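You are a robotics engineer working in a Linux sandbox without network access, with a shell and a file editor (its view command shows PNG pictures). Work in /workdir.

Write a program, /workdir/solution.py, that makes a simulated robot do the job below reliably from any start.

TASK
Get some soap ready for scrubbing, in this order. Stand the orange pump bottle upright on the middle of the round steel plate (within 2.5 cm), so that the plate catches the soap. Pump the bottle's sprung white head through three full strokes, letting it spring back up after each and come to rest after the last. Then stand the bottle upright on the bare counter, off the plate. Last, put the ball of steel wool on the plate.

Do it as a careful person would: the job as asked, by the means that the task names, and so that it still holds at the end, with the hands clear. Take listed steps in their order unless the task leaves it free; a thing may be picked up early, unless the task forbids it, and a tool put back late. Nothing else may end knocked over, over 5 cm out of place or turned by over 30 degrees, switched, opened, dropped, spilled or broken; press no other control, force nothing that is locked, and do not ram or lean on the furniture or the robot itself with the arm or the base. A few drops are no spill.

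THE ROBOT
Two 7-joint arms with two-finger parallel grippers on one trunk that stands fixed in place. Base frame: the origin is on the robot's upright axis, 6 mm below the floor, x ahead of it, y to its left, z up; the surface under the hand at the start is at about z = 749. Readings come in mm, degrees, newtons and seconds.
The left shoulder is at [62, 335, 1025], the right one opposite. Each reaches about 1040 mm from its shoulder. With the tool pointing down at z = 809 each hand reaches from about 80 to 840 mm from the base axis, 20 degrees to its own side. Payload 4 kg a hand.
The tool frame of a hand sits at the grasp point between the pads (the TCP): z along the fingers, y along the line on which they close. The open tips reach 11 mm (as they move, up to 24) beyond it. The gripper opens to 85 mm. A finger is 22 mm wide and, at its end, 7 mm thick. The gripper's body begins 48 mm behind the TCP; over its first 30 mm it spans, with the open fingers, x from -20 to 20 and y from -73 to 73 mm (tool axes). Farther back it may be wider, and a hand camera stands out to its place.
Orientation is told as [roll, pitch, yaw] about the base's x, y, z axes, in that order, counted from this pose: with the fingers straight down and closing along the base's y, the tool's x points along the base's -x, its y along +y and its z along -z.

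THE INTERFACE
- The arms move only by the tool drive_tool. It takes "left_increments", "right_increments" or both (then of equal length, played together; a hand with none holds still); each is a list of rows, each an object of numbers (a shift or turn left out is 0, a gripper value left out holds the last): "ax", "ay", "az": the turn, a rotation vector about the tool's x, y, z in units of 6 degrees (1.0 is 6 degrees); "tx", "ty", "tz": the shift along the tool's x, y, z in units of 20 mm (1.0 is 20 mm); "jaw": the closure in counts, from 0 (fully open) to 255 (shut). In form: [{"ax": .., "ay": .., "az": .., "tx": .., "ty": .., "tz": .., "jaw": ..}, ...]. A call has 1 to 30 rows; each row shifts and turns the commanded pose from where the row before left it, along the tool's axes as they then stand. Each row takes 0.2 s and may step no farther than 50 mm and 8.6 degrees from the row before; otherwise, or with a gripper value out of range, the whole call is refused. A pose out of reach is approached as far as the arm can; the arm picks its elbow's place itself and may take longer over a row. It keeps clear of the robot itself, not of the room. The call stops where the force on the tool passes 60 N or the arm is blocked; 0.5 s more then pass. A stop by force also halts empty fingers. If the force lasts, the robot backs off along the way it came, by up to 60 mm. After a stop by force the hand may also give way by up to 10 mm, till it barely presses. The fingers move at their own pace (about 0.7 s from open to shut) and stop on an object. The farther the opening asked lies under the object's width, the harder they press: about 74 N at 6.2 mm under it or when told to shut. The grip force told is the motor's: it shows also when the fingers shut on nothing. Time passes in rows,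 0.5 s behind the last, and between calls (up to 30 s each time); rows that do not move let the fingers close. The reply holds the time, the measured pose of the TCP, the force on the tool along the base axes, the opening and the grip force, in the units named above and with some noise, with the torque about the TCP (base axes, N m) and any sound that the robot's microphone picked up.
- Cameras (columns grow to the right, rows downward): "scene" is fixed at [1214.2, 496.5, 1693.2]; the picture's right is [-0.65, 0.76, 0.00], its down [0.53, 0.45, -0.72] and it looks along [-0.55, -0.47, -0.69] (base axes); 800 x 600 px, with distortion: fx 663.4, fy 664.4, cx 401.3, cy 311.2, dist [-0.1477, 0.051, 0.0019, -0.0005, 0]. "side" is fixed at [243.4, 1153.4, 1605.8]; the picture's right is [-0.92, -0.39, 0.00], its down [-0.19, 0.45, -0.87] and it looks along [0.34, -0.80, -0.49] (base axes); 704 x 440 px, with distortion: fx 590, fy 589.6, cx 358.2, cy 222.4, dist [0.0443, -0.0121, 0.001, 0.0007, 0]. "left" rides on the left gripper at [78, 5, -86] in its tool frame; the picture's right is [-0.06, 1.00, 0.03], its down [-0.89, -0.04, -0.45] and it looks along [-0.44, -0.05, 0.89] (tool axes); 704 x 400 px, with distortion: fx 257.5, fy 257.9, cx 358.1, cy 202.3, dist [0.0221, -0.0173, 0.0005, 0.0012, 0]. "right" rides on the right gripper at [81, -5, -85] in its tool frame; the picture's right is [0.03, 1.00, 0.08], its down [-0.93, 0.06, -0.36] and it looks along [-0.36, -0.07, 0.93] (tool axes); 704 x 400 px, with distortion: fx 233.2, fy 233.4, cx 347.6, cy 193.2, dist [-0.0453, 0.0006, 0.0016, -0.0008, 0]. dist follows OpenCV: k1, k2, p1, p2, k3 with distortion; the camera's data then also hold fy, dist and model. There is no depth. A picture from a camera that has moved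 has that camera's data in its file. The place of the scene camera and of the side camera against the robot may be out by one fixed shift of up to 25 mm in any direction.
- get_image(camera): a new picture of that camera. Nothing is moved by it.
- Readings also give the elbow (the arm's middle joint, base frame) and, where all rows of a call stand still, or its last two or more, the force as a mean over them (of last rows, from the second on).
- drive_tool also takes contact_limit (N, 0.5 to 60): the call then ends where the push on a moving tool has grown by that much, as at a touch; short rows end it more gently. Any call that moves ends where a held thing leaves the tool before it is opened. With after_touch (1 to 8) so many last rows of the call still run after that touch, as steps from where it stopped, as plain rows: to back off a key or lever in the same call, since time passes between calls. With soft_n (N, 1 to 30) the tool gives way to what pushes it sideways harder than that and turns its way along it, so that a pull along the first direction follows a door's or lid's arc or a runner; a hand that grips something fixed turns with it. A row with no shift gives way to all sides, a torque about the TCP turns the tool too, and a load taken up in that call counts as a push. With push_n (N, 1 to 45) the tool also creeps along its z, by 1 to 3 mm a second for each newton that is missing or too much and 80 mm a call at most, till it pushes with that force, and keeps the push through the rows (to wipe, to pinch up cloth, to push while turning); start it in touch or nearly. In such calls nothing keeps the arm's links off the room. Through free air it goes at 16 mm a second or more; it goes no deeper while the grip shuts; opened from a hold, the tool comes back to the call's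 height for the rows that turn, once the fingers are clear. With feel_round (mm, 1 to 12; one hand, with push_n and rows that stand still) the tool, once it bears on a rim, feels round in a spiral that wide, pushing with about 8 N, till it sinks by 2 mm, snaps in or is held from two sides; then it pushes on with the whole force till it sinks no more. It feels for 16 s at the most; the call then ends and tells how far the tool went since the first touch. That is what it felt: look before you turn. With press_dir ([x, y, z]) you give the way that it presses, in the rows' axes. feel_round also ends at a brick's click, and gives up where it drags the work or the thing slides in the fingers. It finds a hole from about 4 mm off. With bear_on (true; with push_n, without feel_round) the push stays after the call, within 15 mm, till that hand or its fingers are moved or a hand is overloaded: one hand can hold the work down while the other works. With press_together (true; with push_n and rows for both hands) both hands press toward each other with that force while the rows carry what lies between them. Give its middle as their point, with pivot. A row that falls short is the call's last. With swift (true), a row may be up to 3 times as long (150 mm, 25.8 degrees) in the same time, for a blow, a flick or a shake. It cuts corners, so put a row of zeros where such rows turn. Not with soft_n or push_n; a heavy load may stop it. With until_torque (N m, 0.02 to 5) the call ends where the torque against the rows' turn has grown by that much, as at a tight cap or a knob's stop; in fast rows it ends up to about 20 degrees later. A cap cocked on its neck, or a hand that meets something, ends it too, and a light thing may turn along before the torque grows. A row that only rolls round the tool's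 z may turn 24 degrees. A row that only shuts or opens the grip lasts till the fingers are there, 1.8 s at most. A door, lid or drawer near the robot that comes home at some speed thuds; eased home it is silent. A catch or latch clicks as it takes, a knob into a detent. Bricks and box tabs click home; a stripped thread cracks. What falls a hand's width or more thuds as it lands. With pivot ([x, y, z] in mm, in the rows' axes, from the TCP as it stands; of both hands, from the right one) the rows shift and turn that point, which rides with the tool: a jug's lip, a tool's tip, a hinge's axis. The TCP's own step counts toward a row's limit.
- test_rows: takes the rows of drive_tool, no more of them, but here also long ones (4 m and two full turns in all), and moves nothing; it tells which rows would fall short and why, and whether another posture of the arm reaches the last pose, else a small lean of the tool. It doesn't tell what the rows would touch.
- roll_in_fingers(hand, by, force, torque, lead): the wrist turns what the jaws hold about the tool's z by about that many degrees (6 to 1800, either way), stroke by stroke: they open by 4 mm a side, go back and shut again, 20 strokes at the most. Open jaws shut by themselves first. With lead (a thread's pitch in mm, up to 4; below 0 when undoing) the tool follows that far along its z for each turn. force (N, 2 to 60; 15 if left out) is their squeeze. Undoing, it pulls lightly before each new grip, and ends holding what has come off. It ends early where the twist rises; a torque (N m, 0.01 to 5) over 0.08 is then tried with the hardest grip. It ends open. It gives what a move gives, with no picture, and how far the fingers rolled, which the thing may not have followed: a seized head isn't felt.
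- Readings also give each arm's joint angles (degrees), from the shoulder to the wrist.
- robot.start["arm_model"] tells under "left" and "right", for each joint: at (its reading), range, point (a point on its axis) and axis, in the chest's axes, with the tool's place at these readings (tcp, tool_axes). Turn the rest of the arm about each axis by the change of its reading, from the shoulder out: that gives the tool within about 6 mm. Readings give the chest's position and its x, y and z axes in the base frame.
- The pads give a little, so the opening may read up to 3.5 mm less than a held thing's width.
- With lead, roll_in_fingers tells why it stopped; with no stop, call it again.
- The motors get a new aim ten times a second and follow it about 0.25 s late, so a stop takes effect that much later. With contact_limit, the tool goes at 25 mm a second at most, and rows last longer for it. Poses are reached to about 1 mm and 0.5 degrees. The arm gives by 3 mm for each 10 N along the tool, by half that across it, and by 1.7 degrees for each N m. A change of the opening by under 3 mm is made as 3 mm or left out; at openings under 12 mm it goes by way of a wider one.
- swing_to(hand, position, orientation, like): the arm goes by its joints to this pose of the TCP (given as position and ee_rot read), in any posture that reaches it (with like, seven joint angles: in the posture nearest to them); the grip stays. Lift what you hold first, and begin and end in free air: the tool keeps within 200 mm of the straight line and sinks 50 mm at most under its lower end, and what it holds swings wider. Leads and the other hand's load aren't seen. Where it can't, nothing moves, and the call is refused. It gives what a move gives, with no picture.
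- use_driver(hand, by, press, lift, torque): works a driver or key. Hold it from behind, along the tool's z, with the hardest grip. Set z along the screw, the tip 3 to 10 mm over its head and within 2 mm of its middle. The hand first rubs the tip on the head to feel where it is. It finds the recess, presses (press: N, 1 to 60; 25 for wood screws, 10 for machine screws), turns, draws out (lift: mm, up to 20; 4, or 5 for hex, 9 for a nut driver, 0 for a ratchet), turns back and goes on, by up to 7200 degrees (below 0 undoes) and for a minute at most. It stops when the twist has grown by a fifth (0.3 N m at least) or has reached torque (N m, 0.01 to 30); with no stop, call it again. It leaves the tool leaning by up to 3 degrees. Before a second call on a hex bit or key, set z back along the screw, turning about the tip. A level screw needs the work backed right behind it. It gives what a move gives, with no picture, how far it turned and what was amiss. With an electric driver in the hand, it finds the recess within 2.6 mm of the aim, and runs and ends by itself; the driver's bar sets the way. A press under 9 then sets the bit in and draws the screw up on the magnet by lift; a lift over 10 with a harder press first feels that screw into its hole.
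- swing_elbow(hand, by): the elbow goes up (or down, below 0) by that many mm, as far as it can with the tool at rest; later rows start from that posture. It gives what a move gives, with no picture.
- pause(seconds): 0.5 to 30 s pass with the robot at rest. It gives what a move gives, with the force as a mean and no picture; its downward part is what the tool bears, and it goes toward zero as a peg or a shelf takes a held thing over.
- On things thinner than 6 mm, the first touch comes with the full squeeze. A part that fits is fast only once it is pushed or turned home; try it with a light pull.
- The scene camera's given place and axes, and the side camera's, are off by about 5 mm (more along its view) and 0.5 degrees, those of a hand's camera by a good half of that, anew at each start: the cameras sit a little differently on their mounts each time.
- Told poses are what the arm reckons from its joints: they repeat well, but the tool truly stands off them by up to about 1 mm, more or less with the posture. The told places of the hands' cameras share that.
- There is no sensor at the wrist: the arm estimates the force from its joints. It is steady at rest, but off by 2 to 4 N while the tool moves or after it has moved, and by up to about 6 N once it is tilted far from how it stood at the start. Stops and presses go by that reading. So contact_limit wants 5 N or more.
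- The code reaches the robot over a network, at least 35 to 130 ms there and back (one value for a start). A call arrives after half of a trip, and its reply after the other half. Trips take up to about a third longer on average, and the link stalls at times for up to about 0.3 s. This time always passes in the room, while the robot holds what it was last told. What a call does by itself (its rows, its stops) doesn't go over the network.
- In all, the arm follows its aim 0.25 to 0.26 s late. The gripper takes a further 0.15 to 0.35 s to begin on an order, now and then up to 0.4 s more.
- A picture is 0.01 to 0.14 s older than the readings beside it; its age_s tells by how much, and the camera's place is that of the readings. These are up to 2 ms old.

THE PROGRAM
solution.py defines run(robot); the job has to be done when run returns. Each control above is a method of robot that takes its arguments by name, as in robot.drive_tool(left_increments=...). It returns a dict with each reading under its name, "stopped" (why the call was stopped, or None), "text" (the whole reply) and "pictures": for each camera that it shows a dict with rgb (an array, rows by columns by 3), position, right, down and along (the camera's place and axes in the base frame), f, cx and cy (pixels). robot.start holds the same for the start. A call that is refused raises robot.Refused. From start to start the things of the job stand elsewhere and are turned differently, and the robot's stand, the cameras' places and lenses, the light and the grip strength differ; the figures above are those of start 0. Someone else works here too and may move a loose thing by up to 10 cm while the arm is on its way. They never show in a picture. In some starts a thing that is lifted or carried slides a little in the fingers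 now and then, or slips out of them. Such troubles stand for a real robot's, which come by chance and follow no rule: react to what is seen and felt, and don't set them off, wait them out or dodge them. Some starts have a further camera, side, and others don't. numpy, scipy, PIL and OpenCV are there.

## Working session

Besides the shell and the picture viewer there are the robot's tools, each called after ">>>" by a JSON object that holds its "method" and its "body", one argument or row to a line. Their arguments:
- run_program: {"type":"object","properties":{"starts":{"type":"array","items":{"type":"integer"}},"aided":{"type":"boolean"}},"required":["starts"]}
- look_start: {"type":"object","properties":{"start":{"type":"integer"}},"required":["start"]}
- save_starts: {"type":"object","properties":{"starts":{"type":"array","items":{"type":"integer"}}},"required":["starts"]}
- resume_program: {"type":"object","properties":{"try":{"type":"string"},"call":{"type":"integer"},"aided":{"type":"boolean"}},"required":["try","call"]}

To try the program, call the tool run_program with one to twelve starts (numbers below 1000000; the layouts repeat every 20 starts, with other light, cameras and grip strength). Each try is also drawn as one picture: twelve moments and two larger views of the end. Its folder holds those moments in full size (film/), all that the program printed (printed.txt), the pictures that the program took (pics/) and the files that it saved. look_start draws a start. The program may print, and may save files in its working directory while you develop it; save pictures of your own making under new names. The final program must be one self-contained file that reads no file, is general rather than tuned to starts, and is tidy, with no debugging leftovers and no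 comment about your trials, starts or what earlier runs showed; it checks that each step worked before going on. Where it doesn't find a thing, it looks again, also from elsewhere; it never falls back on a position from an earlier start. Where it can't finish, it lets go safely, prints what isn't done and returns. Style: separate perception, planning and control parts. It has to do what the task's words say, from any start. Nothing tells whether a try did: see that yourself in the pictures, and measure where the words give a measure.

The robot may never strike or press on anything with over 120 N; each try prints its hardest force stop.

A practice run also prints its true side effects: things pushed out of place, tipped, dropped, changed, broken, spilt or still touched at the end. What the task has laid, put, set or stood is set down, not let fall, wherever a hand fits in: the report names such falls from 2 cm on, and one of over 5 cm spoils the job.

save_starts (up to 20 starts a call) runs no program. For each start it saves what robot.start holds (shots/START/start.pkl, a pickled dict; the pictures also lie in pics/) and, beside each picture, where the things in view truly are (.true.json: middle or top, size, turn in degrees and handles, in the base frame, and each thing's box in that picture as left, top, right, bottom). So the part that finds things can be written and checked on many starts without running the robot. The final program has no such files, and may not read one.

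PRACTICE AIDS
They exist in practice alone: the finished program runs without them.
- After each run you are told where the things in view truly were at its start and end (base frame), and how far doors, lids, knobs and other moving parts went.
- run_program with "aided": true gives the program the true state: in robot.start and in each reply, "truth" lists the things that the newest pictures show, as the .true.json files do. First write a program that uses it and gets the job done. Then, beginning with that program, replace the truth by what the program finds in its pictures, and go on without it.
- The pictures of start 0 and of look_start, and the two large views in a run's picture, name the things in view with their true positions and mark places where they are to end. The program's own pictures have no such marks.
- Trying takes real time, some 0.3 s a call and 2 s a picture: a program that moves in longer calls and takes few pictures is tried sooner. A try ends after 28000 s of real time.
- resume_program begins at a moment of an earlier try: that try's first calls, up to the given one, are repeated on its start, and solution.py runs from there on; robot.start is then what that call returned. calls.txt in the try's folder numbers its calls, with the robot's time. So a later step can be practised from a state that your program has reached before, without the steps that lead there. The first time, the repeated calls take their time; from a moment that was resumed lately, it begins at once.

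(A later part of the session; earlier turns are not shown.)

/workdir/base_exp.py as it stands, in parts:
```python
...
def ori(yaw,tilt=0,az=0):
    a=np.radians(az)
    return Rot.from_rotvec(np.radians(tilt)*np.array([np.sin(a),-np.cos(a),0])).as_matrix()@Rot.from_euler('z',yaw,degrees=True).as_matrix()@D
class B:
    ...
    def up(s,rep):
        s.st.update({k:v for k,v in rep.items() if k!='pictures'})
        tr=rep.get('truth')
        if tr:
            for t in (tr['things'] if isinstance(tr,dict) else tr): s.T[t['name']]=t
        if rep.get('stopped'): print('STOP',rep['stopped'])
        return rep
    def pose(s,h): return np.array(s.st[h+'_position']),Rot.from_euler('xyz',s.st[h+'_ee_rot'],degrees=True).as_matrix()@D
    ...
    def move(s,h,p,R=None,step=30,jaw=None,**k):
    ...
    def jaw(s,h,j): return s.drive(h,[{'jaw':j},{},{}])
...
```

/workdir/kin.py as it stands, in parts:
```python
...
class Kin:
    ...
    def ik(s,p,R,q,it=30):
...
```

```bash
cd /workdir; python3 - <<'E'
import glob,re,numpy as np
for f in sorted(glob.glob('runs/008*/log.txt')):
    print(f); last=None
    for l in open(f):
        v=np.array(re.search(r'\[(.*?)\]',l).group(1).split(),float); r=l.split(']')[1].split(); v=np.r_[v,float(r[3])]
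        if last is None or np.abs(v-last).max()>1.5 or l.startswith('grip') or ('stopped' in l and 'down' not in l) or not l.endswith('[]\n'): print('  ',l.strip()[:230])
        last=v
E
```

```text
runs/008_start106/log.txt
   at 20.2 [ 53  24 -80] 1.7 65.3 0.1 0 94.0 -0.0  ["left joints allow a turn about the tool's z of: [240.0, -140.0]"]
   at 25.7 [ -1   0 -83] 0.8 65.3 0.1 0 94.0 -0.0  ["left joints allow a turn about the tool's z of: [230.0, -150.0]"]
   grip 27.7 [  0   0 -82] 1.6 30.8 47.0 1 94.0 -0.0  ['right_joint angles: [-60.9, 5.2, -65.7, 90.7, 4.7, 87.1, 175.0]', 'right_elbow: [67.9, -363.0, 1444.0]', "left joints allow a turn about the tool's z of: [230.0, -150.0]"]
   lift 28.9 [ -1  -1 -82] -5.3 30.8 46.2 1 94.0 -0.0  ["left joints allow a turn about the tool's z of: [230.0, -140.0]"]
   carry 30.6 [  0   0 -82] -5.8 30.8 46.8 1 94.0 -0.0  ["left joints allow a turn about the tool's z of: [220.0, -150.0]"]
   carry 32.2 [ -2  -1 -82] -5.7 30.8 46.5 1 94.0 -0.0  ["left joints allow a turn about the tool's z of: [220.0, -160.0]"]
   carry 33.8 [ -1  -1 -83] -4.0 30.8 47.1 1 94.0 -0.0  ["left joints allow a turn about the tool's z of: [210.0, -170.0]"]
   carry 35.5 [  0   0 -82] -4.1 30.8 46.7 1 94.0 -0.0  ["left joints allow a turn about the tool's z of: [210.0, -170.0]"]
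   down 38.7 [  0  -1 -82] -2.6 30.8 46.0 1 94.0 -0.0 stopped in row 13 (left hand): the force on the tool changed by as much as was asked; the  ["left joints allow a turn about the tool's z of: [210.0, -170.0]"]
   open 40.5 [  0   0 -82] 0.9 65.3 0.1 0 93.0 -0.0  ['right_joint angles: [-60.9, 5.2, -65.7, 90.7, 4.7, 87.1, 175.0]', 'right_elbow: [67.9, -363.0, 1444.0]', "left joints allow a turn about the tool's z of: [210.0, -170.0]"]
   grip 42.5 [  0  -1 -82] 0.4 30.8 46.1 0 94.0 -0.0  ['right_joint angles: [-60.9, 5.2, -65.7, 90.7, 4.7, 87.1, 175.0]', 'right_elbow: [67.9, -363.0, 1444.0]', "left joints allow a turn about the tool's z of: [210.0, -170.0]"]
   lift 43.6 [  0  -2 -83] -6.0 30.8 46.5 0 93.0 -0.0  ["left joints allow a turn about the tool's z of: [210.0, -170.0]"]
   carry 45.2 [ -1  -1 -82] -4.6 30.8 45.8 0 94.0 -0.0  ["left joints allow a turn about the tool's z of: [210.0, -170.0]"]
   carry 46.8 [  0  -1 -82] -4.4 30.8 45.9 0 94.0 -0.0  ["left joints allow a turn about the tool's z of: [220.0, -160.0]"]
   carry 48.4 [  0  -2 -82] -5.1 30.8 46.2 0 94.0 -0.0  ["left joints allow a turn about the tool's z of: [220.0, -150.0]"]
   carry 50.2 [ -1  -2 -83] -4.2 30.8 46.6 0 94.0 -0.0  ["left joints allow a turn about the tool's z of: [230.0, -140.0]"]
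   down 53.8 [ -1  -1 -83] -1.3 30.8 46.3 0 94.0 -0.0 stopped in row 14 (left hand): the force on the tool changed by as much as was asked; the  ["left joints allow a turn about the tool's z of: [230.0, -150.0]"]
   open 55.6 [ -1  -2 -83] 0.3 65.3 0.1 0 94.0 -0.0  ['right_joint angles: [-60.9, 5.2, -65.7, 90.7, 4.7, 87.1, 175.0]', 'right_elbow: [67.9, -363.0, 1444.0]', "left joints allow a turn about the tool's z of: [230.0, -150.0]"]
   at 67.2 [ 65 -51 -67] -1.0 85.2 0.0 0 94.0 -0.0  []
   grip 69.0 [ 65 -52 -67] -1.1 62.4 0.2 0 94.0 -0.0  []
   lift 70.1 [ 47 -36 -62] 0.6 62.4 0.1 0 94.0 -0.0  ['right_elbow: [67.9, -363.0, 1444.1]', "left joints allow a turn about the tool's z of: [320.0, -100.0]"]
   carry 71.2 [ 35 -40 -61] 0.8 62.4 0.0 0 94.0 -0.0  ['right_elbow: [67.9, -363.0, 1444.1]', "left joints allow a turn about the tool's z of: [310.0, -110.0]"]
   carry 74.0 [ -47 -116  -48] -0.2 62.4 0.1 0 94.0 -0.0  ["left joints allow a turn about the tool's z of: [250.0, -130.0]"]
   carry 75.6 [ -72 -173  -48] 1.1 62.4 0.0 0 94.0 -0.0  ["left joints allow a turn about the tool's z of: [250.0, -140.0]"]
   carry 78.0 [ -97 -228  -48] 0.5 62.4 0.1 0 94.0 -0.0  ["left joints allow a turn about the tool's z of: [250.0, -150.0]"]
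   down 81.4 [ -98 -231   -8] -0.8 62.4 0.0 0 94.0 -0.0  ["left joints allow a turn about the tool's z of: [250.0, -140.0]"]
   open 84.0 [ -98 -231   -8] -0.7 85.2 0.0 0 94.0 -0.0  ['right_joint angles: [-60.9, 5.2, -65.6, 90.7, 4.7, 87.1, 175.1]', 'right_elbow: [67.9, -363.0, 1444.1]', "left joints allow a turn about the tool's z of: [250.0, -150.0]"]
runs/008_start26/log.txt
   at 19.5 [  0   0 -81] 1.6 65.3 0.0 0 97.0 -0.0  ["left joints allow a turn about the tool's z of: [240.0, -140.0]"]
   grip 21.5 [  0   0 -80] 1.3 30.7 49.2 0 97.0 -0.0  ['right_joint angles: [-59.6, 5.1, -64.1, 90.5, 4.6, 87.3, 175.3]', 'right_elbow: [68.1, -362.0, 1443.9]', "left joints allow a turn about the tool's z of: [240.0, -140.0]"]
   lift 22.6 [  0   0 -82] -4.0 30.7 48.8 0 97.0 -0.0  ["left joints allow a turn about the tool's z of: [240.0, -140.0]"]
   carry 24.2 [ -1  -1 -81] -4.6 30.7 49.1 0 97.0 -0.0  ["left joints allow a turn about the tool's z of: [240.0, -150.0]"]
   carry 25.8 [ -1   0 -82] -2.9 30.7 48.2 0 97.0 -0.0  ["left joints allow a turn about the tool's z of: [230.0, -160.0]"]
   carry 27.4 [ -1   0 -81] -3.6 30.7 49.1 0 97.0 -0.0  ["left joints allow a turn about the tool's z of: [220.0, -160.0]"]
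   carry 29.0 [  0   1 -81] -3.4 30.7 48.6 0 97.0 -0.0  ["left joints allow a turn about the tool's z of: [210.0, -170.0]"]
   down 32.3 [ -1   1 -81] -0.7 30.7 49.0 0 97.0 -0.0 stopped in row 14 (left hand): the force on the tool changed by as much as was asked; the  ["left joints allow a turn about the tool's z of: [210.0, -170.0]"]
   open 34.0 [ -1   1 -81] 1.5 65.3 0.0 0 97.0 -0.0  ['right_joint angles: [-59.6, 5.1, -64.1, 90.5, 4.6, 87.3, 175.3]', 'right_elbow: [68.1, -361.9, 1444.2]', "left joints allow a turn about the tool's z of: [210.0, -170.0]"]
   grip 36.0 [ -1   1 -81] 1.5 30.7 49.5 0 97.0 -0.0  ['right_joint angles: [-59.6, 5.1, -64.1, 90.5, 4.6, 87.3, 175.3]', 'right_elbow: [68.1, -361.9, 1444.2]', "left joints allow a turn about the tool's z of: [210.0, -170.0]"]
   lift 37.2 [ -1   0 -81] -4.8 30.7 47.9 1 97.0 -0.0  ["left joints allow a turn about the tool's z of: [210.0, -170.0]"]
   carry 38.8 [ -1   0 -82] -4.5 30.7 48.6 0 97.0 -0.0  ["left joints allow a turn about the tool's z of: [220.0, -160.0]"]
   carry 40.4 [  0   1 -82] -3.8 30.7 48.6 0 97.0 -0.0  ["left joints allow a turn about the tool's z of: [230.0, -160.0]"]
   carry 42.0 [ -1  -1 -81] -3.8 30.7 49.0 1 97.0 -0.0  ["left joints allow a turn about the tool's z of: [240.0, -150.0]"]
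   carry 43.6 [ -1   0 -81] -2.7 30.7 48.7 0 97.0 -0.0  ["left joints allow a turn about the tool's z of: [240.0, -140.0]"]
   down 47.2 [ -1   0 -81] -2.1 30.7 48.7 0 97.0 -0.0 stopped in row 14 (left hand): the force on the tool changed by as much as was asked; the  ["left joints allow a turn about the tool's z of: [240.0, -140.0]"]
   open 49.0 [ -1   0 -82] 0.2 65.3 0.2 0 97.0 -0.0  ['right_joint angles: [-59.6, 5.1, -64.0, 90.5, 4.6, 87.3, 175.3]', 'right_elbow: [68.1, -361.9, 1444.2]', "left joints allow a turn about the tool's z of: [240.0, -140.0]"]
   at 63.4 [ 23 -22 -56] 0.1 85.2 0.1 0 97.0 -0.0  []
   grip 65.2 [ 23 -22 -56] -0.1 61.9 0.2 0 97.0 -0.0  []
   lift 66.1 [ 18 -17 -55] -0.5 61.9 0.1 0 97.0 -0.0  ['right_elbow: [68.0, -362.0, 1443.9]', "left joints allow a turn about the tool's z of: [320.0, -100.0]"]
   carry 67.2 [ 12 -24 -55] 0.5 62.4 1.7 0 97.0 -0.0  ['right_elbow: [68.0, -360.9, 1444.0]', "left joints allow a turn about the tool's z of: [290.0, -120.0]"]
   carry 69.6 [-18 -89 -47] 0.7 61.9 0.0 0 55.0 -0.0  ["left joints allow a turn about the tool's z of: [250.0, -130.0]"]
   carry 71.2 [ -55 -150  -48] 1.0 61.9 0.1 0 55.0 -0.0  ["left joints allow a turn about the tool's z of: [250.0, -140.0]"]
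   carry 72.7 [ -93 -214  -48] -0.4 61.9 0.1 0 55.0 -0.0  ["left joints allow a turn about the tool's z of: [250.0, -160.0]"]
   down 76.1 [ -94 -212   -8] 0.8 61.9 0.0 0 55.0 -0.0  ["left joints allow a turn about the tool's z of: [250.0, -160.0]"]
   open 77.7 [ -94 -212   -8] 0.9 85.2 0.0 0 55.0 -0.0  ['right_joint angles: [-59.6, 5.0, -64.0, 90.5, 4.6, 87.3, 175.3]', 'right_elbow: [68.1, -362.1, 1443.9]', "left joints allow a turn about the tool's z of: [250.0, -160.0]"]
runs/008_start46/log.txt
   at 20.8 [  0   0 -81] 0.6 65.3 0.0 0 97.0 -0.0  ["left joints allow a turn about the tool's z of: [240.0, -140.0]"]
   grip 22.8 [ -1   0 -80] -0.4 30.7 35.6 0 97.0 -0.0  ['right_joint angles: [-65.4, 29.5, -103.0, 90.4, 28.8, 96.0, 143.8]', 'right_elbow: [132.0, -518.9, 1393.8]', "left joints allow a turn about the tool's z of: [240.0, -140.0]"]
   lift 24.0 [  0   0 -82] -3.4 30.7 35.8 0 97.0 -0.0  ["left joints allow a turn about the tool's z of: [240.0, -140.0]"]
   carry 25.6 [  0  -1 -82] -3.7 30.7 35.7 1 98.0 -0.0  ["left joints allow a turn about the tool's z of: [240.0, -150.0]"]
   carry 27.1 [  1   0 -81] -3.3 30.7 36.0 1 98.0 -0.0  ["left joints allow a turn about the tool's z of: [230.0, -160.0]"]
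   carry 28.7 [  0  -1 -80] -4.1 30.7 36.1 1 98.0 -0.0  ["left joints allow a turn about the tool's z of: [220.0, -160.0]"]
   carry 30.3 [ -1  -1 -81] -2.8 30.7 35.7 0 98.0 -0.0  ["left joints allow a turn about the tool's z of: [210.0, -170.0]"]
   down 33.8 [ -1   0 -81] -2.7 30.7 36.0 0 98.0 -0.0 stopped in row 14 (left hand): the force on the tool changed by as much as was asked; the  ["left joints allow a turn about the tool's z of: [210.0, -170.0]"]
   open 35.5 [ -1   0 -81] -0.8 65.3 0.0 0 98.0 -0.0  ['right_joint angles: [-65.4, 29.5, -103.0, 90.4, 28.8, 96.0, 143.8]', 'right_elbow: [132.0, -518.9, 1393.8]', "left joints allow a turn about the tool's z of: [210.0, -170.0]"]
   grip 37.3 [  0   0 -80] 0.0 30.7 35.8 0 98.0 -0.0  ['right_joint angles: [-65.4, 29.5, -103.0, 90.4, 28.8, 96.0, 143.8]', 'right_elbow: [132.0, -518.9, 1393.8]', "left joints allow a turn about the tool's z of: [210.0, -170.0]"]
   lift 38.5 [  0   0 -81] -3.1 30.7 35.6 0 98.0 -0.0  ["left joints allow a turn about the tool's z of: [210.0, -170.0]"]
   carry 40.1 [  0  -1 -81] -3.1 30.7 35.8 1 98.0 -0.0  ["left joints allow a turn about the tool's z of: [220.0, -160.0]"]
   carry 41.7 [  1  -1 -81] -3.1 30.7 35.4 1 98.0 -0.0  ["left joints allow a turn about the tool's z of: [230.0, -160.0]"]
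   carry 43.2 [  0   1 -81] -3.4 30.7 35.8 0 98.0 -0.0  ["left joints allow a turn about the tool's z of: [240.0, -150.0]"]
   carry 44.8 [  1  -1 -81] -3.5 30.7 35.5 1 98.0 -0.0  ["left joints allow a turn about the tool's z of: [240.0, -140.0]"]
   down 48.4 [  0   0 -81] -2.5 30.7 35.9 1 98.0 -0.0 stopped in row 14 (left hand): the force on the tool changed by as much as was asked; the  ["left joints allow a turn about the tool's z of: [240.0, -140.0]"]
   open 50.0 [  0  -1 -82] -0.3 65.3 0.1 0 98.0 -0.0  ['right_joint angles: [-65.4, 29.5, -103.0, 90.4, 28.8, 96.0, 143.8]', 'right_elbow: [132.0, -518.9, 1393.8]', "left joints allow a turn about the tool's z of: [240.0, -140.0]"]
   at 68.9 [  2  -3 -12] -2.0 85.2 0.0 0 98.0 -0.0  []
   grip 70.8 [  3  -3 -13] -0.9 72.0 31.2 0 99.0 -0.0  []
   lift 72.0 [  2  -2 -12] -4.3 72.0 31.0 0 99.0 -0.0  ["left joints allow a turn about the tool's z of: [290.0, -300.0]"]
   carry 73.6 [  3  -3 -13] -5.2 72.0 31.1 0 99.0 -0.0  ["left joints allow a turn about the tool's z of: [290.0, -300.0]"]
   carry 75.2 [  2  -2 -12] -2.4 72.0 30.6 0 99.0 -0.0  ["left joints allow a turn about the tool's z of: [300.0, -310.0]"]
   carry 76.8 [  2  -3 -12] -2.7 72.0 31.0 0 99.0 -0.0  ["left joints allow a turn about the tool's z of: [250.0, -320.0]"]
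   carry 78.4 [  3  -3 -12] -3.2 72.0 31.0 0 99.0 -0.0  ["left joints allow a turn about the tool's z of: [230.0, -340.0]"]
   down 81.8 [  3  -2 -12] -2.4 72.0 31.4 0 99.0 -0.0 stopped in row 14 (left hand): the force on the tool changed by as much as was asked; the  ["left joints allow a turn about the tool's z of: [230.0, -340.0]"]
   open 83.4 [  3  -2 -12] -2.3 84.7 0.0 0 99.0 -0.0  ['right_joint angles: [-65.4, 29.5, -103.0, 90.4, 28.8, 96.0, 143.8]', 'right_elbow: [132.0, -518.9, 1393.8]', "left joints allow a turn about the tool's z of: [230.0, -340.0]"]
runs/008_start6/log.txt
   at 19.3 [ 80  15 -81] 0.9 65.3 0.0 0 97.0 -0.0  ["left joints allow a turn about the tool's z of: [240.0, -140.0]"]
   at 25.4 [  0   1 -82] 0.2 65.3 0.1 0 97.0 -0.0  ["left joints allow a turn about the tool's z of: [230.0, -140.0]"]
   grip 27.4 [  0   0 -81] 0.5 30.7 60.1 0 97.0 -0.0  ['right_joint angles: [-60.9, 5.1, -65.4, 90.7, 4.7, 87.2, 175.3]', 'right_elbow: [67.9, -362.0, 1444.0]', "left joints allow a turn about the tool's z of: [230.0, -140.0]"]
   lift 28.6 [  0   0 -82] -7.4 30.7 59.2 0 98.0 -0.0  ["left joints allow a turn about the tool's z of: [220.0, -130.0]"]
   carry 30.2 [  0   0 -81] -4.9 30.7 59.5 0 97.0 -0.0  ["left joints allow a turn about the tool's z of: [220.0, -150.0]"]
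   carry 31.9 [  0   1 -82] -6.2 30.7 59.6 0 98.0 -0.0  ["left joints allow a turn about the tool's z of: [220.0, -150.0]"]
   carry 33.6 [  0   0 -80] -3.9 30.7 60.0 0 97.0 -0.0  ["left joints allow a turn about the tool's z of: [220.0, -160.0]"]
   carry 35.2 [  0   0 -81] -5.5 30.7 59.2 0 98.0 -0.0  ["left joints allow a turn about the tool's z of: [210.0, -170.0]"]
   down 38.5 [  0   0 -81] -3.9 30.7 59.8 0 98.0 -0.0 stopped in row 13 (left hand): the force on the tool changed by as much as was asked; the  ["left joints allow a turn about the tool's z of: [210.0, -170.0]"]
   open 40.1 [  1   0 -81] 0.4 65.3 0.1 0 98.0 -0.0  ['right_joint angles: [-60.9, 5.1, -65.3, 90.7, 4.7, 87.2, 175.3]', 'right_elbow: [67.9, -362.0, 1444.0]', "left joints allow a turn about the tool's z of: [210.0, -170.0]"]
   grip 41.9 [  1   0 -81] 0.4 30.7 59.5 0 98.0 -0.0  ['right_joint angles: [-60.9, 5.1, -65.3, 90.7, 4.7, 87.2, 175.3]', 'right_elbow: [67.9, -362.0, 1444.0]', "left joints allow a turn about the tool's z of: [210.0, -170.0]"]
   lift 43.2 [  0   1 -81] -6.0 30.7 59.7 0 98.0 -0.0  ["left joints allow a turn about the tool's z of: [210.0, -170.0]"]
   carry 44.8 [  0   0 -81] -5.9 30.7 60.2 0 97.0 -0.0  ["left joints allow a turn about the tool's z of: [220.0, -160.0]"]
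   carry 46.4 [  1   0 -81] -5.3 30.7 59.2 0 98.0 -0.0  ["left joints allow a turn about the tool's z of: [220.0, -150.0]"]
   carry 48.0 [  1   0 -82] -5.8 30.7 59.4 0 98.0 -0.0  ["left joints allow a turn about the tool's z of: [220.0, -150.0]"]
   carry 49.5 [  0   0 -81] -5.9 30.7 60.1 0 98.0 -0.0  ["left joints allow a turn about the tool's z of: [220.0, -130.0]"]
   down 53.2 [  1   0 -81] -3.4 30.7 59.9 0 98.0 -0.0 stopped in row 14 (left hand): the force on the tool changed by as much as was asked; the  ["left joints allow a turn about the tool's z of: [230.0, -140.0]"]
   open 54.9 [  0   0 -82] 0.4 65.3 0.0 0 98.0 -0.0  ['right_joint angles: [-60.9, 5.1, -65.3, 90.7, 4.7, 87.2, 175.3]', 'right_elbow: [68.0, -361.9, 1444.1]', "left joints allow a turn about the tool's z of: [230.0, -140.0]"]
   at 66.9 [  2  -3 -13] 0.1 85.2 0.0 0 98.0 -0.0  []
   grip 68.7 [  3  -3 -14] 2.9 71.3 48.1 0 98.0 -0.0  []
   lift 70.0 [  3  -3 -13] -5.6 71.3 48.4 0 98.0 -0.0  ["left joints allow a turn about the tool's z of: [200.0, -300.0]"]
   carry 72.4 [  3  -3 -13] -4.8 71.3 48.1 0 98.0 -0.0  ["left joints allow a turn about the tool's z of: [200.0, -310.0]"]
   carry 73.9 [  3  -2 -13] -4.0 71.3 48.5 1 97.0 -0.0  ["left joints allow a turn about the tool's z of: [300.0, -310.0]"]
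   carry 75.5 [  3  -2 -13] -3.1 71.3 48.4 0 98.0 -0.0  ["left joints allow a turn about the tool's z of: [300.0, -320.0]"]
   carry 77.1 [  4  -2 -13] -4.3 71.3 48.3 0 98.0 -0.0  ["left joints allow a turn about the tool's z of: [300.0, -330.0]"]
   down 80.4 [  4  -2 -13] -3.0 71.3 48.1 0 98.0 -0.0 stopped in row 14 (left hand): the force on the tool changed by as much as was asked; the  ["left joints allow a turn about the tool's z of: [300.0, -320.0]"]
   open 82.8 [  4  -3 -12] 1.8 85.2 0.1 0 98.0 -0.0  ['right_joint angles: [-60.8, 5.1, -65.3, 90.7, 4.7, 87.2, 175.3]', 'right_elbow: [68.1, -362.0, 1444.1]', "left joints allow a turn about the tool's z of: [300.0, -320.0]"]
runs/008_start66/log.txt
   at 21.1 [  0   0 -81] 1.2 65.2 0.0 0 97.0 -0.0  ["left joints allow a turn about the tool's z of: [240.0, -140.0]"]
   grip 22.9 [  0   0 -80] 1.4 31.0 30.9 0 97.0 -0.0  ['right_joint angles: [-65.5, 29.8, -103.5, 90.6, 29.1, 96.0, 143.5]', 'right_elbow: [132.9, -521.2, 1392.9]', "left joints allow a turn about the tool's z of: [240.0, -140.0]"]
   lift 24.1 [   4   -4 -115] -1.0 23.0 30.6 3 97.0 -0.0  ["left joints allow a turn about the tool's z of: [240.0, -140.0]"]
   carry 25.6 [   2   -5 -115] 0.9 23.0 31.2 3 97.0 -0.0  ["left joints allow a turn about the tool's z of: [240.0, -150.0]"]
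   carry 27.2 [   3   -4 -115] 0.9 23.0 31.0 3 97.0 -0.0  ["left joints allow a turn about the tool's z of: [230.0, -160.0]"]
   carry 28.7 [   1   -5 -116] 1.2 23.0 30.5 4 97.0 -0.0  ["left joints allow a turn about the tool's z of: [220.0, -160.0]"]
   carry 30.3 [   2   -4 -115] 0.7 23.0 30.4 3 97.0 -0.0  ["left joints allow a turn about the tool's z of: [210.0, -170.0]"]
   down 31.6 [   2   -4 -115] 0.7 23.0 30.7 3 97.0 -0.0 stopped in row 4 (left hand): the force on the tool changed by as much as was asked; the c ["left joints allow a turn about the tool's z of: [210.0, -170.0]"]
   open 33.3 [   0   -8 -117] -0.1 65.2 0.0 0 97.0 -0.0  ['right_joint angles: [-65.5, 29.8, -103.5, 90.6, 29.1, 96.0, 143.4]', 'right_elbow: [133.1, -521.0, 1393.0]', "left joints allow a turn about the tool's z of: [210.0, -170.0]"
   grip 35.3 [   1   -4 -116] 1.6 23.0 30.9 3 97.0 -0.0  ['right_joint angles: [-65.5, 29.8, -103.5, 90.6, 29.1, 96.0, 143.4]', 'right_elbow: [133.1, -521.0, 1393.0]', "left joints allow a turn about the tool's z of: [210.0, -170.0]"
   lift 36.1 [   0   -4 -116] 3.8 23.0 30.9 2 97.0 -0.0  ["left joints allow a turn about the tool's z of: [210.0, -170.0]"]
   carry 37.6 [   2    0 -116] 5.6 22.7 30.8 1 96.0 -0.0  ["left joints allow a turn about the tool's z of: [220.0, -160.0]"]
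   carry 39.4 [   2    1 -116] 5.9 22.7 31.0 1 97.0 -0.0  ["left joints allow a turn about the tool's z of: [230.0, -160.0]"]
   carry 41.1 [   2    0 -116] 3.6 22.7 30.8 1 97.0 -0.0  ["left joints allow a turn about the tool's z of: [240.0, -150.0]"]
   carry 42.7 [   1   -1 -116] 0.8 22.7 30.5 1 96.0 -0.0  ["left joints allow a turn about the tool's z of: [240.0, -140.0]"]
   down 43.9 [   1   -1 -116] 5.7 22.7 31.0 1 96.0 0.2 stopped in row 3 (left hand): the force on the tool changed by as much as was asked; the c ["left joints allow a turn about the tool's z of: [240.0, -140.0]"]
   open 46.1 [  -1    0 -117] -0.3 64.8 0.0 0 96.0 -0.0  ['right_joint angles: [-65.5, 29.8, -103.5, 90.6, 29.1, 96.0, 143.4]', 'right_elbow: [133.1, -521.0, 1393.0]', "left joints allow a turn about the tool's z of: [240.0, -140.0]"
   at 60.4 [ 21 -20 -51] 5.4 85.0 0.0 0 96.0 -0.0  []
   grip 62.0 [ 22 -20 -51] 5.4 61.9 0.1 0 96.0 -0.0  []
   lift 62.9 [ 17 -14 -51] 5.4 61.9 0.0 0 96.0 -0.0  ['right_elbow: [133.1, -521.0, 1393.0]', "left joints allow a turn about the tool's z of: [340.0, -60.0]"]
   carry 63.9 [ 12 -18 -52] 5.0 61.9 0.1 0 96.0 -0.0  ['right_elbow: [133.1, -521.0, 1393.0]', "left joints allow a turn about the tool's z of: [330.0, -90.0]"]
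   carry 64.8 [ 10 -21 -52] 7.2 62.3 1.9 4 95.0 -0.0  ['right_elbow: [133.1, -521.0, 1393.0]', "left joints allow a turn about the tool's z of: [310.0, -110.0]"]
   carry 68.6 [ -36 -106  -77] 4.1 61.2 0.1 89 -21.0 -0.0  ["left joints allow a turn about the tool's z of: [250.0, -140.0]"]
   carry 70.2 [ -48 -179  -78] 4.0 61.2 0.2 89 152.0 -0.0  ["left joints allow a turn about the tool's z of: [250.0, -160.0]"]
   down 73.5 [ -38 -181  -38] 5.8 61.2 0.1 89 153.0 -0.0  ["left joints allow a turn about the tool's z of: [250.0, -160.0]"]
   open 75.3 [ -38 -180  -38] 5.8 85.3 0.2 89 153.0 -0.0  ['right_joint angles: [-65.5, 29.8, -103.5, 90.6, 29.1, 96.0, 143.4]', 'right_elbow: [133.1, -521.0, 1393.0]', "left joints allow a turn about the tool's z of: [250.0, -160.0]
runs/008_start86/log.txt
   at 20.4 [  0   0 -81] -0.4 65.1 0.0 0 97.0 -0.0  ["left joints allow a turn about the tool's z of: [240.0, -140.0]"]
   grip 22.3 [ -1   0 -80] -0.6 30.8 50.6 0 97.0 -0.0  ['right_joint angles: [-67.6, 25.3, -99.1, 90.5, 25.0, 93.4, 148.9]', 'right_elbow: [115.0, -495.9, 1407.8]', "left joints allow a turn about the tool's z of: [240.0, -140.0]"]
   lift 23.5 [  0  -1 -81] -3.8 30.8 51.1 0 98.0 -0.0  ["left joints allow a turn about the tool's z of: [240.0, -140.0]"]
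   carry 25.0 [  0   0 -80] -3.7 30.8 50.3 0 98.0 -0.0  ["left joints allow a turn about the tool's z of: [240.0, -150.0]"]
   carry 26.6 [  0   0 -81] -4.5 30.8 51.1 0 97.0 -0.0  ["left joints allow a turn about the tool's z of: [230.0, -160.0]"]
   carry 28.2 [  0   0 -80] -3.9 30.8 51.0 0 97.0 -0.0  ["left joints allow a turn about the tool's z of: [220.0, -160.0]"]
   carry 29.7 [  0   0 -81] -3.8 30.8 50.8 0 98.0 -0.0  ["left joints allow a turn about the tool's z of: [210.0, -170.0]"]
   down 33.0 [  0   0 -80] -2.8 30.8 50.6 0 98.0 -0.0 stopped in row 14 (left hand): the force on the tool changed by as much as was asked; the  ["left joints allow a turn about the tool's z of: [210.0, -170.0]"]
   open 34.8 [  0   0 -80] -0.4 65.1 0.0 0 98.0 -0.0  ['right_joint angles: [-67.6, 25.3, -99.1, 90.5, 25.0, 93.4, 148.9]', 'right_elbow: [115.0, -495.9, 1407.8]', "left joints allow a turn about the tool's z of: [210.0, -170.0]"]
   grip 36.5 [  0   0 -80] 0.3 30.8 51.2 0 98.0 -0.0  ['right_joint angles: [-67.6, 25.3, -99.1, 90.5, 25.0, 93.4, 148.9]', 'right_elbow: [115.0, -495.9, 1407.8]', "left joints allow a turn about the tool's z of: [210.0, -170.0]"]
   lift 37.7 [  0  -1 -81] -5.3 30.8 51.1 0 98.0 -0.0  ["left joints allow a turn about the tool's z of: [210.0, -170.0]"]
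   carry 39.2 [  0   0 -81] -3.4 30.8 50.6 0 98.0 -0.0  ["left joints allow a turn about the tool's z of: [220.0, -160.0]"]
   carry 40.8 [  0   0 -80] -4.0 30.8 50.4 0 97.0 -0.0  ["left joints allow a turn about the tool's z of: [230.0, -160.0]"]
   carry 42.4 [  0   0 -81] -3.2 30.8 51.0 0 98.0 -0.0  ["left joints allow a turn about the tool's z of: [240.0, -150.0]"]
   carry 43.9 [  0  -1 -80] -4.0 30.8 51.0 0 98.0 -0.0  ["left joints allow a turn about the tool's z of: [240.0, -140.0]"]
   down 47.5 [  0   0 -81] -2.1 30.8 50.9 0 97.0 -0.0 stopped in row 14 (left hand): the force on the tool changed by as much as was asked; the  ["left joints allow a turn about the tool's z of: [240.0, -140.0]"]
   open 49.1 [  0   0 -81] 0.0 65.1 0.1 0 97.0 -0.0  ['right_joint angles: [-67.6, 25.3, -99.1, 90.5, 25.0, 93.4, 148.9]', 'right_elbow: [115.0, -495.9, 1407.8]', "left joints allow a turn about the tool's z of: [240.0, -140.0]"]
   at 63.2 [ 23 -22 -56] 0.5 85.0 0.0 0 97.0 -0.0  []
   grip 64.8 [ 23 -22 -56] 0.5 61.9 0.0 0 97.0 -0.0  []
   lift 65.6 [ 19 -18 -55] 0.5 61.9 0.1 0 97.0 -0.0  ['right_elbow: [115.0, -495.9, 1407.8]', "left joints allow a turn about the tool's z of: [320.0, -100.0]"]
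   carry 66.7 [ 11 -24 -55] 0.4 61.9 0.7 0 97.0 -0.0  ['right_elbow: [115.0, -495.9, 1407.8]', "left joints allow a turn about the tool's z of: [300.0, -120.0]"]
   carry 69.2 [ -9 -75 -48] 0.4 61.9 0.1 0 44.0 -0.0  ["left joints allow a turn about the tool's z of: [250.0, -130.0]"]
   carry 70.7 [ -48 -139  -49] -0.7 61.9 0.1 0 44.0 -0.0  ["left joints allow a turn about the tool's z of: [250.0, -140.0]"]
   carry 72.3 [ -86 -201  -48] -0.4 61.9 0.0 0 44.0 -0.0  ["left joints allow a turn about the tool's z of: [250.0, -160.0]"]
   down 75.7 [ -86 -200   -7] -0.2 61.9 0.1 0 44.0 -0.0  ["left joints allow a turn about the tool's z of: [250.0, -160.0]"]
   open 77.2 [ -86 -201   -8] -0.3 85.0 0.1 0 44.0 -0.0  ['right_joint angles: [-67.6, 25.3, -99.2, 90.5, 25.0, 93.4, 148.9]', 'right_elbow: [115.0, -495.9, 1407.8]', "left joints allow a turn about the tool's z of: [250.0, -160.0]"]
```

```bash
cd /workdir
cat base_exp.py kin.py | sed "s/if rep.get('stopped'): print.*/pass/" > solution.py; cat >> solution.py <<'E'
def run(robot):
    b=B(robot); K={h:Kin(robot.start,h) for h in('left','right')}; h='left'
    def swing(h,p,R):
        q=K[h].ik(np.array(p),R,np.radians([30,30,0,80,0,50,0]))[0][0]
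        b.up(robot.swing_to(hand=h,position=list(map(float,p)),orientation=Rot.from_matrix(R@D).as_euler('xyz',degrees=True).tolist(),like=np.degrees(q).tolist()))
    F=open('log.txt','w',buffering=1); last=[None]
    def sh(tag,n='hand wash bottle'):
        t=b.T[n]; v=np.r_[np.array(t['centre'])-b.st[h+'_position'],b.st[h+'_width'],t['tilt']]
        if last[0] is None or np.abs(v-last[0]).max()>2.2 or (b.st['stopped'] and tag!='down') or b.T['hand wash pump']['now']>0.1:
            print(tag,b.st['t'],np.round(v).astype(int),b.st[h+'_grip_force'],b.T['hand wash pump']['now'],(b.st['stopped'] or '')[28:90],file=F)
        last[0]=v
    b.move('right',[420,-280,1120],ori(-40))
    bo=b.T['hand wash bottle']; c=np.array(bo['centre']); z0,z1=bo['foot_top_z']; c0=c
    R=ori(bo['yaw']+90)
    swing(h,[c[0],c[1],z1+100],R); b.jaw(h,60)
    for n in range(4):
        for k in range(3):
            c=np.array(b.T['hand wash bottle']['centre']); R=ori(b.T['hand wash bottle']['yaw']+90)
            if b.T['hand wash bottle']['tilt']>5: return
            b.move(h,[c[0],c[1],z1+70],R)
            b.move(h,[c[0],c[1],z1+27],R,step=10,contact_limit=10)
            if np.linalg.norm(c-b.T['hand wash bottle']['centre'])<3: break
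            b.move(h,[c[0],c[1],z1+80],R)
        b.jaw(h,255);last[0]=None;sh('grip'); e=c0+([120,30,0] if n%2==0 else [0,0,0]); a=c
        for f in(0,.25,.5,.75,1):
            b.move(h,[*(a+f*(e-a))[:2],z1+27+35],R,step=15); sh(f'carry{f}')
            if b.st['left_width']<15 or b.st['stopped']: break
        else: rep=b.move(h,[e[0],e[1],z1+20],R,step=2,contact_limit=6); sh('down')
        b.jaw(h,60); b.move(h,b.pose(h)[0]+[0,0,45])
E
```

```text
(no output)
```

>>> {"method": "run_program", "body": {
  "starts": [66,126,146,166],
  "aided": true
}}

```text
start 66: the program ran to its end; ended at 85 s after 47 calls; force stops 0; side effects: none; picture: runs/009_start66/film.png
truly, at the start (base frame, mm): hand wash bottle middle [510.0, -89.0, 880.0], turned 97.0 degrees; steel side plate middle [663.0, 163.0, 821.0], turned -143.0 degrees; hand wash pump middle [532.0, -86.0, 980.0], slid to -0.0 (shut 0.0, open 17.0); utility counter top [764.0, 75.0, 813.0], turned 140.0 degrees; steel scourer middle [921.0, 222.0, 831.0]; lantern charging cradle middle [543.0, -252.0, 829.0], turned -130.0 degrees
truly, at the end (base frame, mm): hand wash bottle middle [509.0, -88.0, 880.0], turned 97.0 degrees; steel side plate middle [663.0, 163.0, 821.0], turned -143.0 degrees; hand wash pump middle [532.0, -86.0, 980.0], slid to -0.0 (shut 0.0, open 17.0); utility counter top [764.0, 75.0, 813.0], turned 140.0 degrees; steel scourer middle [921.0, 222.0, 831.0]; lantern charging cradle middle [543.0, -252.0, 829.0], turned -130.0 degrees; yard door bolt middle [312.0, -515.0, 1105.0], slid to 0.0 (shut 0.0, open 52.0); lantern charging cradle plug middle [645.0, -432.0, 999.0], turned -130.0 degrees; lantern charger wall switch middle [694.0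, -365.0, 1003.0], turned to -11.0 degrees (shut -11.0, open 11.0); lantern charging cradle cord middle [618.0, -396.0, 860.0]
truly, parts that move: hand wash pump slides from 0 (shut) to 17 (open) mm: -0 at the start, -0 to -0 on the way, -0 at the end; yard door bolt slides from 0 (shut) to 52 (open) mm: 0 at the start, 0 to 0 on the way, 0 at the end; lantern charger wall switch turns from -11 (shut) to 11 (open) degrees: -11 at the start, -11 to -11 on the way, -11 at the end

start 126: the program ran to its end; ended at 92 s after 50 calls; force stops 0; side effects: none; picture: runs/009_start126/film.png
truly, at the start (base frame, mm): hand wash bottle middle [510.0, -89.0, 880.0], turned 97.0 degrees; steel side plate middle [663.0, 163.0, 821.0], turned -143.0 degrees; hand wash pump middle [532.0, -86.0, 980.0], slid to -0.0 (shut 0.0, open 17.0); utility counter top [764.0, 75.0, 813.0], turned 140.0 degrees; steel scourer middle [921.0, 222.0, 831.0]; lantern charging cradle middle [543.0, -252.0, 829.0], turned -130.0 degrees; lantern charger wall switch middle [694.0, -365.0, 1003.0], turned to -11.0 degrees (shut -11.0, open 11.0); lantern charging cradle plug middle [645.0, -432.0, 999.0], turned -130.0 degrees; lantern charging cradle cord middle [618.0, -396.0, 860.0]; yard door bolt middle [312.0, -515.0, 1105.0], slid to 0.0 (shut 0.0, open 52.0); checked towel middle [463.0, 695.0, 1126.0], its own corners [[583.0, 614.0, 988.0], [369.0, 799.0, 979.0], [338.0, 769.0, 979.0], [562.0, 597.0, 975.0]], 10% lying open
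truly, at the end (base frame, mm): hand wash bottle middle [509.0, -89.0, 880.0], turned 98.0 degrees; steel side plate middle [663.0, 163.0, 821.0], turned -143.0 degrees; hand wash pump middle [532.0, -86.0, 980.0], slid to -0.0 (shut 0.0, open 17.0); utility counter top [764.0, 75.0, 813.0], turned 140.0 degrees; steel scourer middle [921.0, 222.0, 831.0]; yard door bolt middle [312.0, -515.0, 1105.0], slid to 0.0 (shut 0.0, open 52.0); lantern charging cradle middle [543.0, -252.0, 829.0], turned -130.0 degrees; lantern charging cradle plug middle [645.0, -432.0, 999.0], turned -130.0 degrees; lantern charger wall switch middle [694.0, -365.0, 1003.0], turned to -11.0 degrees (shut -11.0, open 11.0); lantern charging cradle cord middle [618.0, -396.0, 860.0]
truly, parts that move: hand wash pump slides from 0 (shut) to 17 (open) mm: -0 at the start, -0 to -0 on the way, -0 at the end; lantern charger wall switch turns from -11 (shut) to 11 (open) degrees: -11 at the start, -11 to -11 on the way, -11 at the end; yard door bolt slides from 0 (shut) to 52 (open) mm: 0 at the start, 0 to 0 on the way, 0 at the end

start 146: the program ran to its end; ended at 85 s after 47 calls; force stops 0; side effects: none; picture: runs/009_start146/film.png
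truly, at the start (base frame, mm): hand wash bottle middle [510.0, -89.0, 880.0], turned 97.0 degrees; steel side plate middle [663.0, 163.0, 821.0], turned -143.0 degrees; hand wash pump middle [532.0, -86.0, 980.0], slid to -0.0 (shut 0.0, open 17.0); utility counter top [764.0, 76.0, 813.0], turned 140.0 degrees; steel scourer middle [921.0, 223.0, 831.0]; lantern charging cradle middle [543.0, -251.0, 829.0], turned -130.0 degrees; lantern charger wall switch middle [694.0, -365.0, 1003.0], turned to -11.0 degrees (shut -11.0, open 11.0); lantern charging cradle plug middle [645.0, -432.0, 999.0], turned -130.0 degrees; yard door bolt middle [312.0, -514.0, 1105.0], slid to 0.0 (shut 0.0, open 52.0); lantern charging cradle cord middle [619.0, -396.0, 860.0]
truly, at the end (base frame, mm): hand wash bottle middle [510.0, -90.0, 880.0], turned 97.0 degrees; steel side plate middle [663.0, 163.0, 821.0], turned -143.0 degrees; hand wash pump middle [533.0, -87.0, 980.0], slid to -0.0 (shut 0.0, open 17.0); utility counter top [764.0, 76.0, 813.0], turned 140.0 degrees; steel scourer middle [921.0, 223.0, 831.0]; lantern charging cradle middle [543.0, -251.0, 829.0], turned -130.0 degrees; yard door bolt middle [312.0, -514.0, 1105.0], slid to 0.0 (shut 0.0, open 52.0); lantern charging cradle plug middle [645.0, -432.0, 999.0], turned -130.0 degrees; lantern charger wall switch middle [694.0, -365.0, 1003.0], turned to -11.0 degrees (shut -11.0, open 11.0); lantern charging cradle cord middle [619.0, -396.0, 860.0]
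truly, parts that move: hand wash pump slides from 0 (shut) to 17 (open) mm: -0 at the start, -0 to -0 on the way, -0 at the end; lantern charger wall switch turns from -11 (shut) to 11 (open) degrees: -11 at the start, -11 to -11 on the way, -11 at the end; yard door bolt slides from 0 (shut) to 52 (open) mm: 0 at the start, 0 to 0 on the way, 0 at the end

start 166: the program ran to its end; ended at 88 s after 47 calls; force stops 0; side effects: none; picture: runs/009_start166/film.png
truly, at the start (base frame, mm): hand wash bottle middle [510.0, -89.0, 880.0], turned 97.0 degrees; steel side plate middle [663.0, 163.0, 821.0], turned -143.0 degrees; hand wash pump middle [532.0, -86.0, 980.0], slid to -0.0 (shut 0.0, open 17.0); utility counter top [764.0, 75.0, 813.0], turned 140.0 degrees; steel scourer middle [921.0, 222.0, 831.0]; yard door bolt middle [312.0, -515.0, 1105.0], slid to 0.0 (shut 0.0, open 52.0); lantern charging cradle middle [543.0, -252.0, 829.0], turned -130.0 degrees; lantern charging cradle plug middle [645.0, -432.0, 999.0], turned -130.0 degrees; lantern charger wall switch middle [694.0, -365.0, 1003.0], turned to -11.0 degrees (shut -11.0, open 11.0)
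truly, at the end (base frame, mm): hand wash bottle middle [510.0, -89.0, 880.0], turned 97.0 degrees; steel side plate middle [663.0, 163.0, 821.0], turned -143.0 degrees; hand wash pump middle [532.0, -87.0, 980.0], slid to -0.0 (shut 0.0, open 17.0); utility counter top [764.0, 75.0, 813.0], turned 140.0 degrees; steel scourer middle [921.0, 222.0, 831.0]; lantern charging cradle middle [543.0, -252.0, 829.0], turned -130.0 degrees; yard door bolt middle [312.0, -515.0, 1105.0], slid to 0.0 (shut 0.0, open 52.0); lantern charging cradle plug middle [645.0, -432.0, 999.0], turned -130.0 degrees; lantern charger wall switch middle [694.0, -365.0, 1003.0], turned to -11.0 degrees (shut -11.0, open 11.0); lantern charging cradle cord middle [618.0, -396.0, 860.0]
truly, parts that move: hand wash pump slides from 0 (shut) to 17 (open) mm: -0 at the start, -0 to -0 on the way, -0 at the end; yard door bolt slides from 0 (shut) to 52 (open) mm: 0 at the start, 0 to 0 on the way, 0 at the end; lantern charger wall switch turns from -11 (shut) to 11 (open) degrees: -11 at the start, -11 to -11 on the way, -11 at the end
```

```bash
cd /workdir; tail -n 16 runs/009*/log.txt | cut -c1-110
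```

```text
==> runs/009_start126/log.txt <==
grip 18.5 [ -1   0 -95  22   0] 42.8 -0.0 
grip 36.5 [  0   0 -95  22   0] 43.2 -0.0 
grip 59.6 [  0   0 -95  22   0] 43.4 -0.0 
grip 79.3 [  1   0 -94  22   0] 43.5 -0.0 
carry1 84.4 [   0    0 -101   22    0] 43.6 -0.0 

==> runs/009_start146/log.txt <==
grip 19.2 [  0  -1 -95  22   0] 49.6 -0.0 
grip 36.5 [  0   0 -94  22   0] 49.5 -0.0 
grip 54.5 [  0   0 -94  22   0] 49.7 -0.0 
grip 72.0 [  0   0 -94  22   0] 49.4 -0.0 

==> runs/009_start166/log.txt <==
grip 19.6 [  0  -1 -95  22   0] 80.4 -0.0 
grip 37.9 [  0   0 -95  22   0] 80.6 -0.0 
grip 56.2 [  0  -1 -95  22   0] 81.0 -0.0 
grip 74.2 [ -1   0 -95  22   0] 81.2 -0.0 

==> runs/009_start66/log.txt <==
grip 19.5 [ -1   0 -93  22   0] 31.1 -0.0 
grip 37.1 [  1   0 -94  22   0] 30.7 -0.0 
grip 54.5 [  0   0 -95  22   0] 30.9 -0.0 
grip 72.1 [  0   0 -95  22   0] 30.8 -0.0 
```

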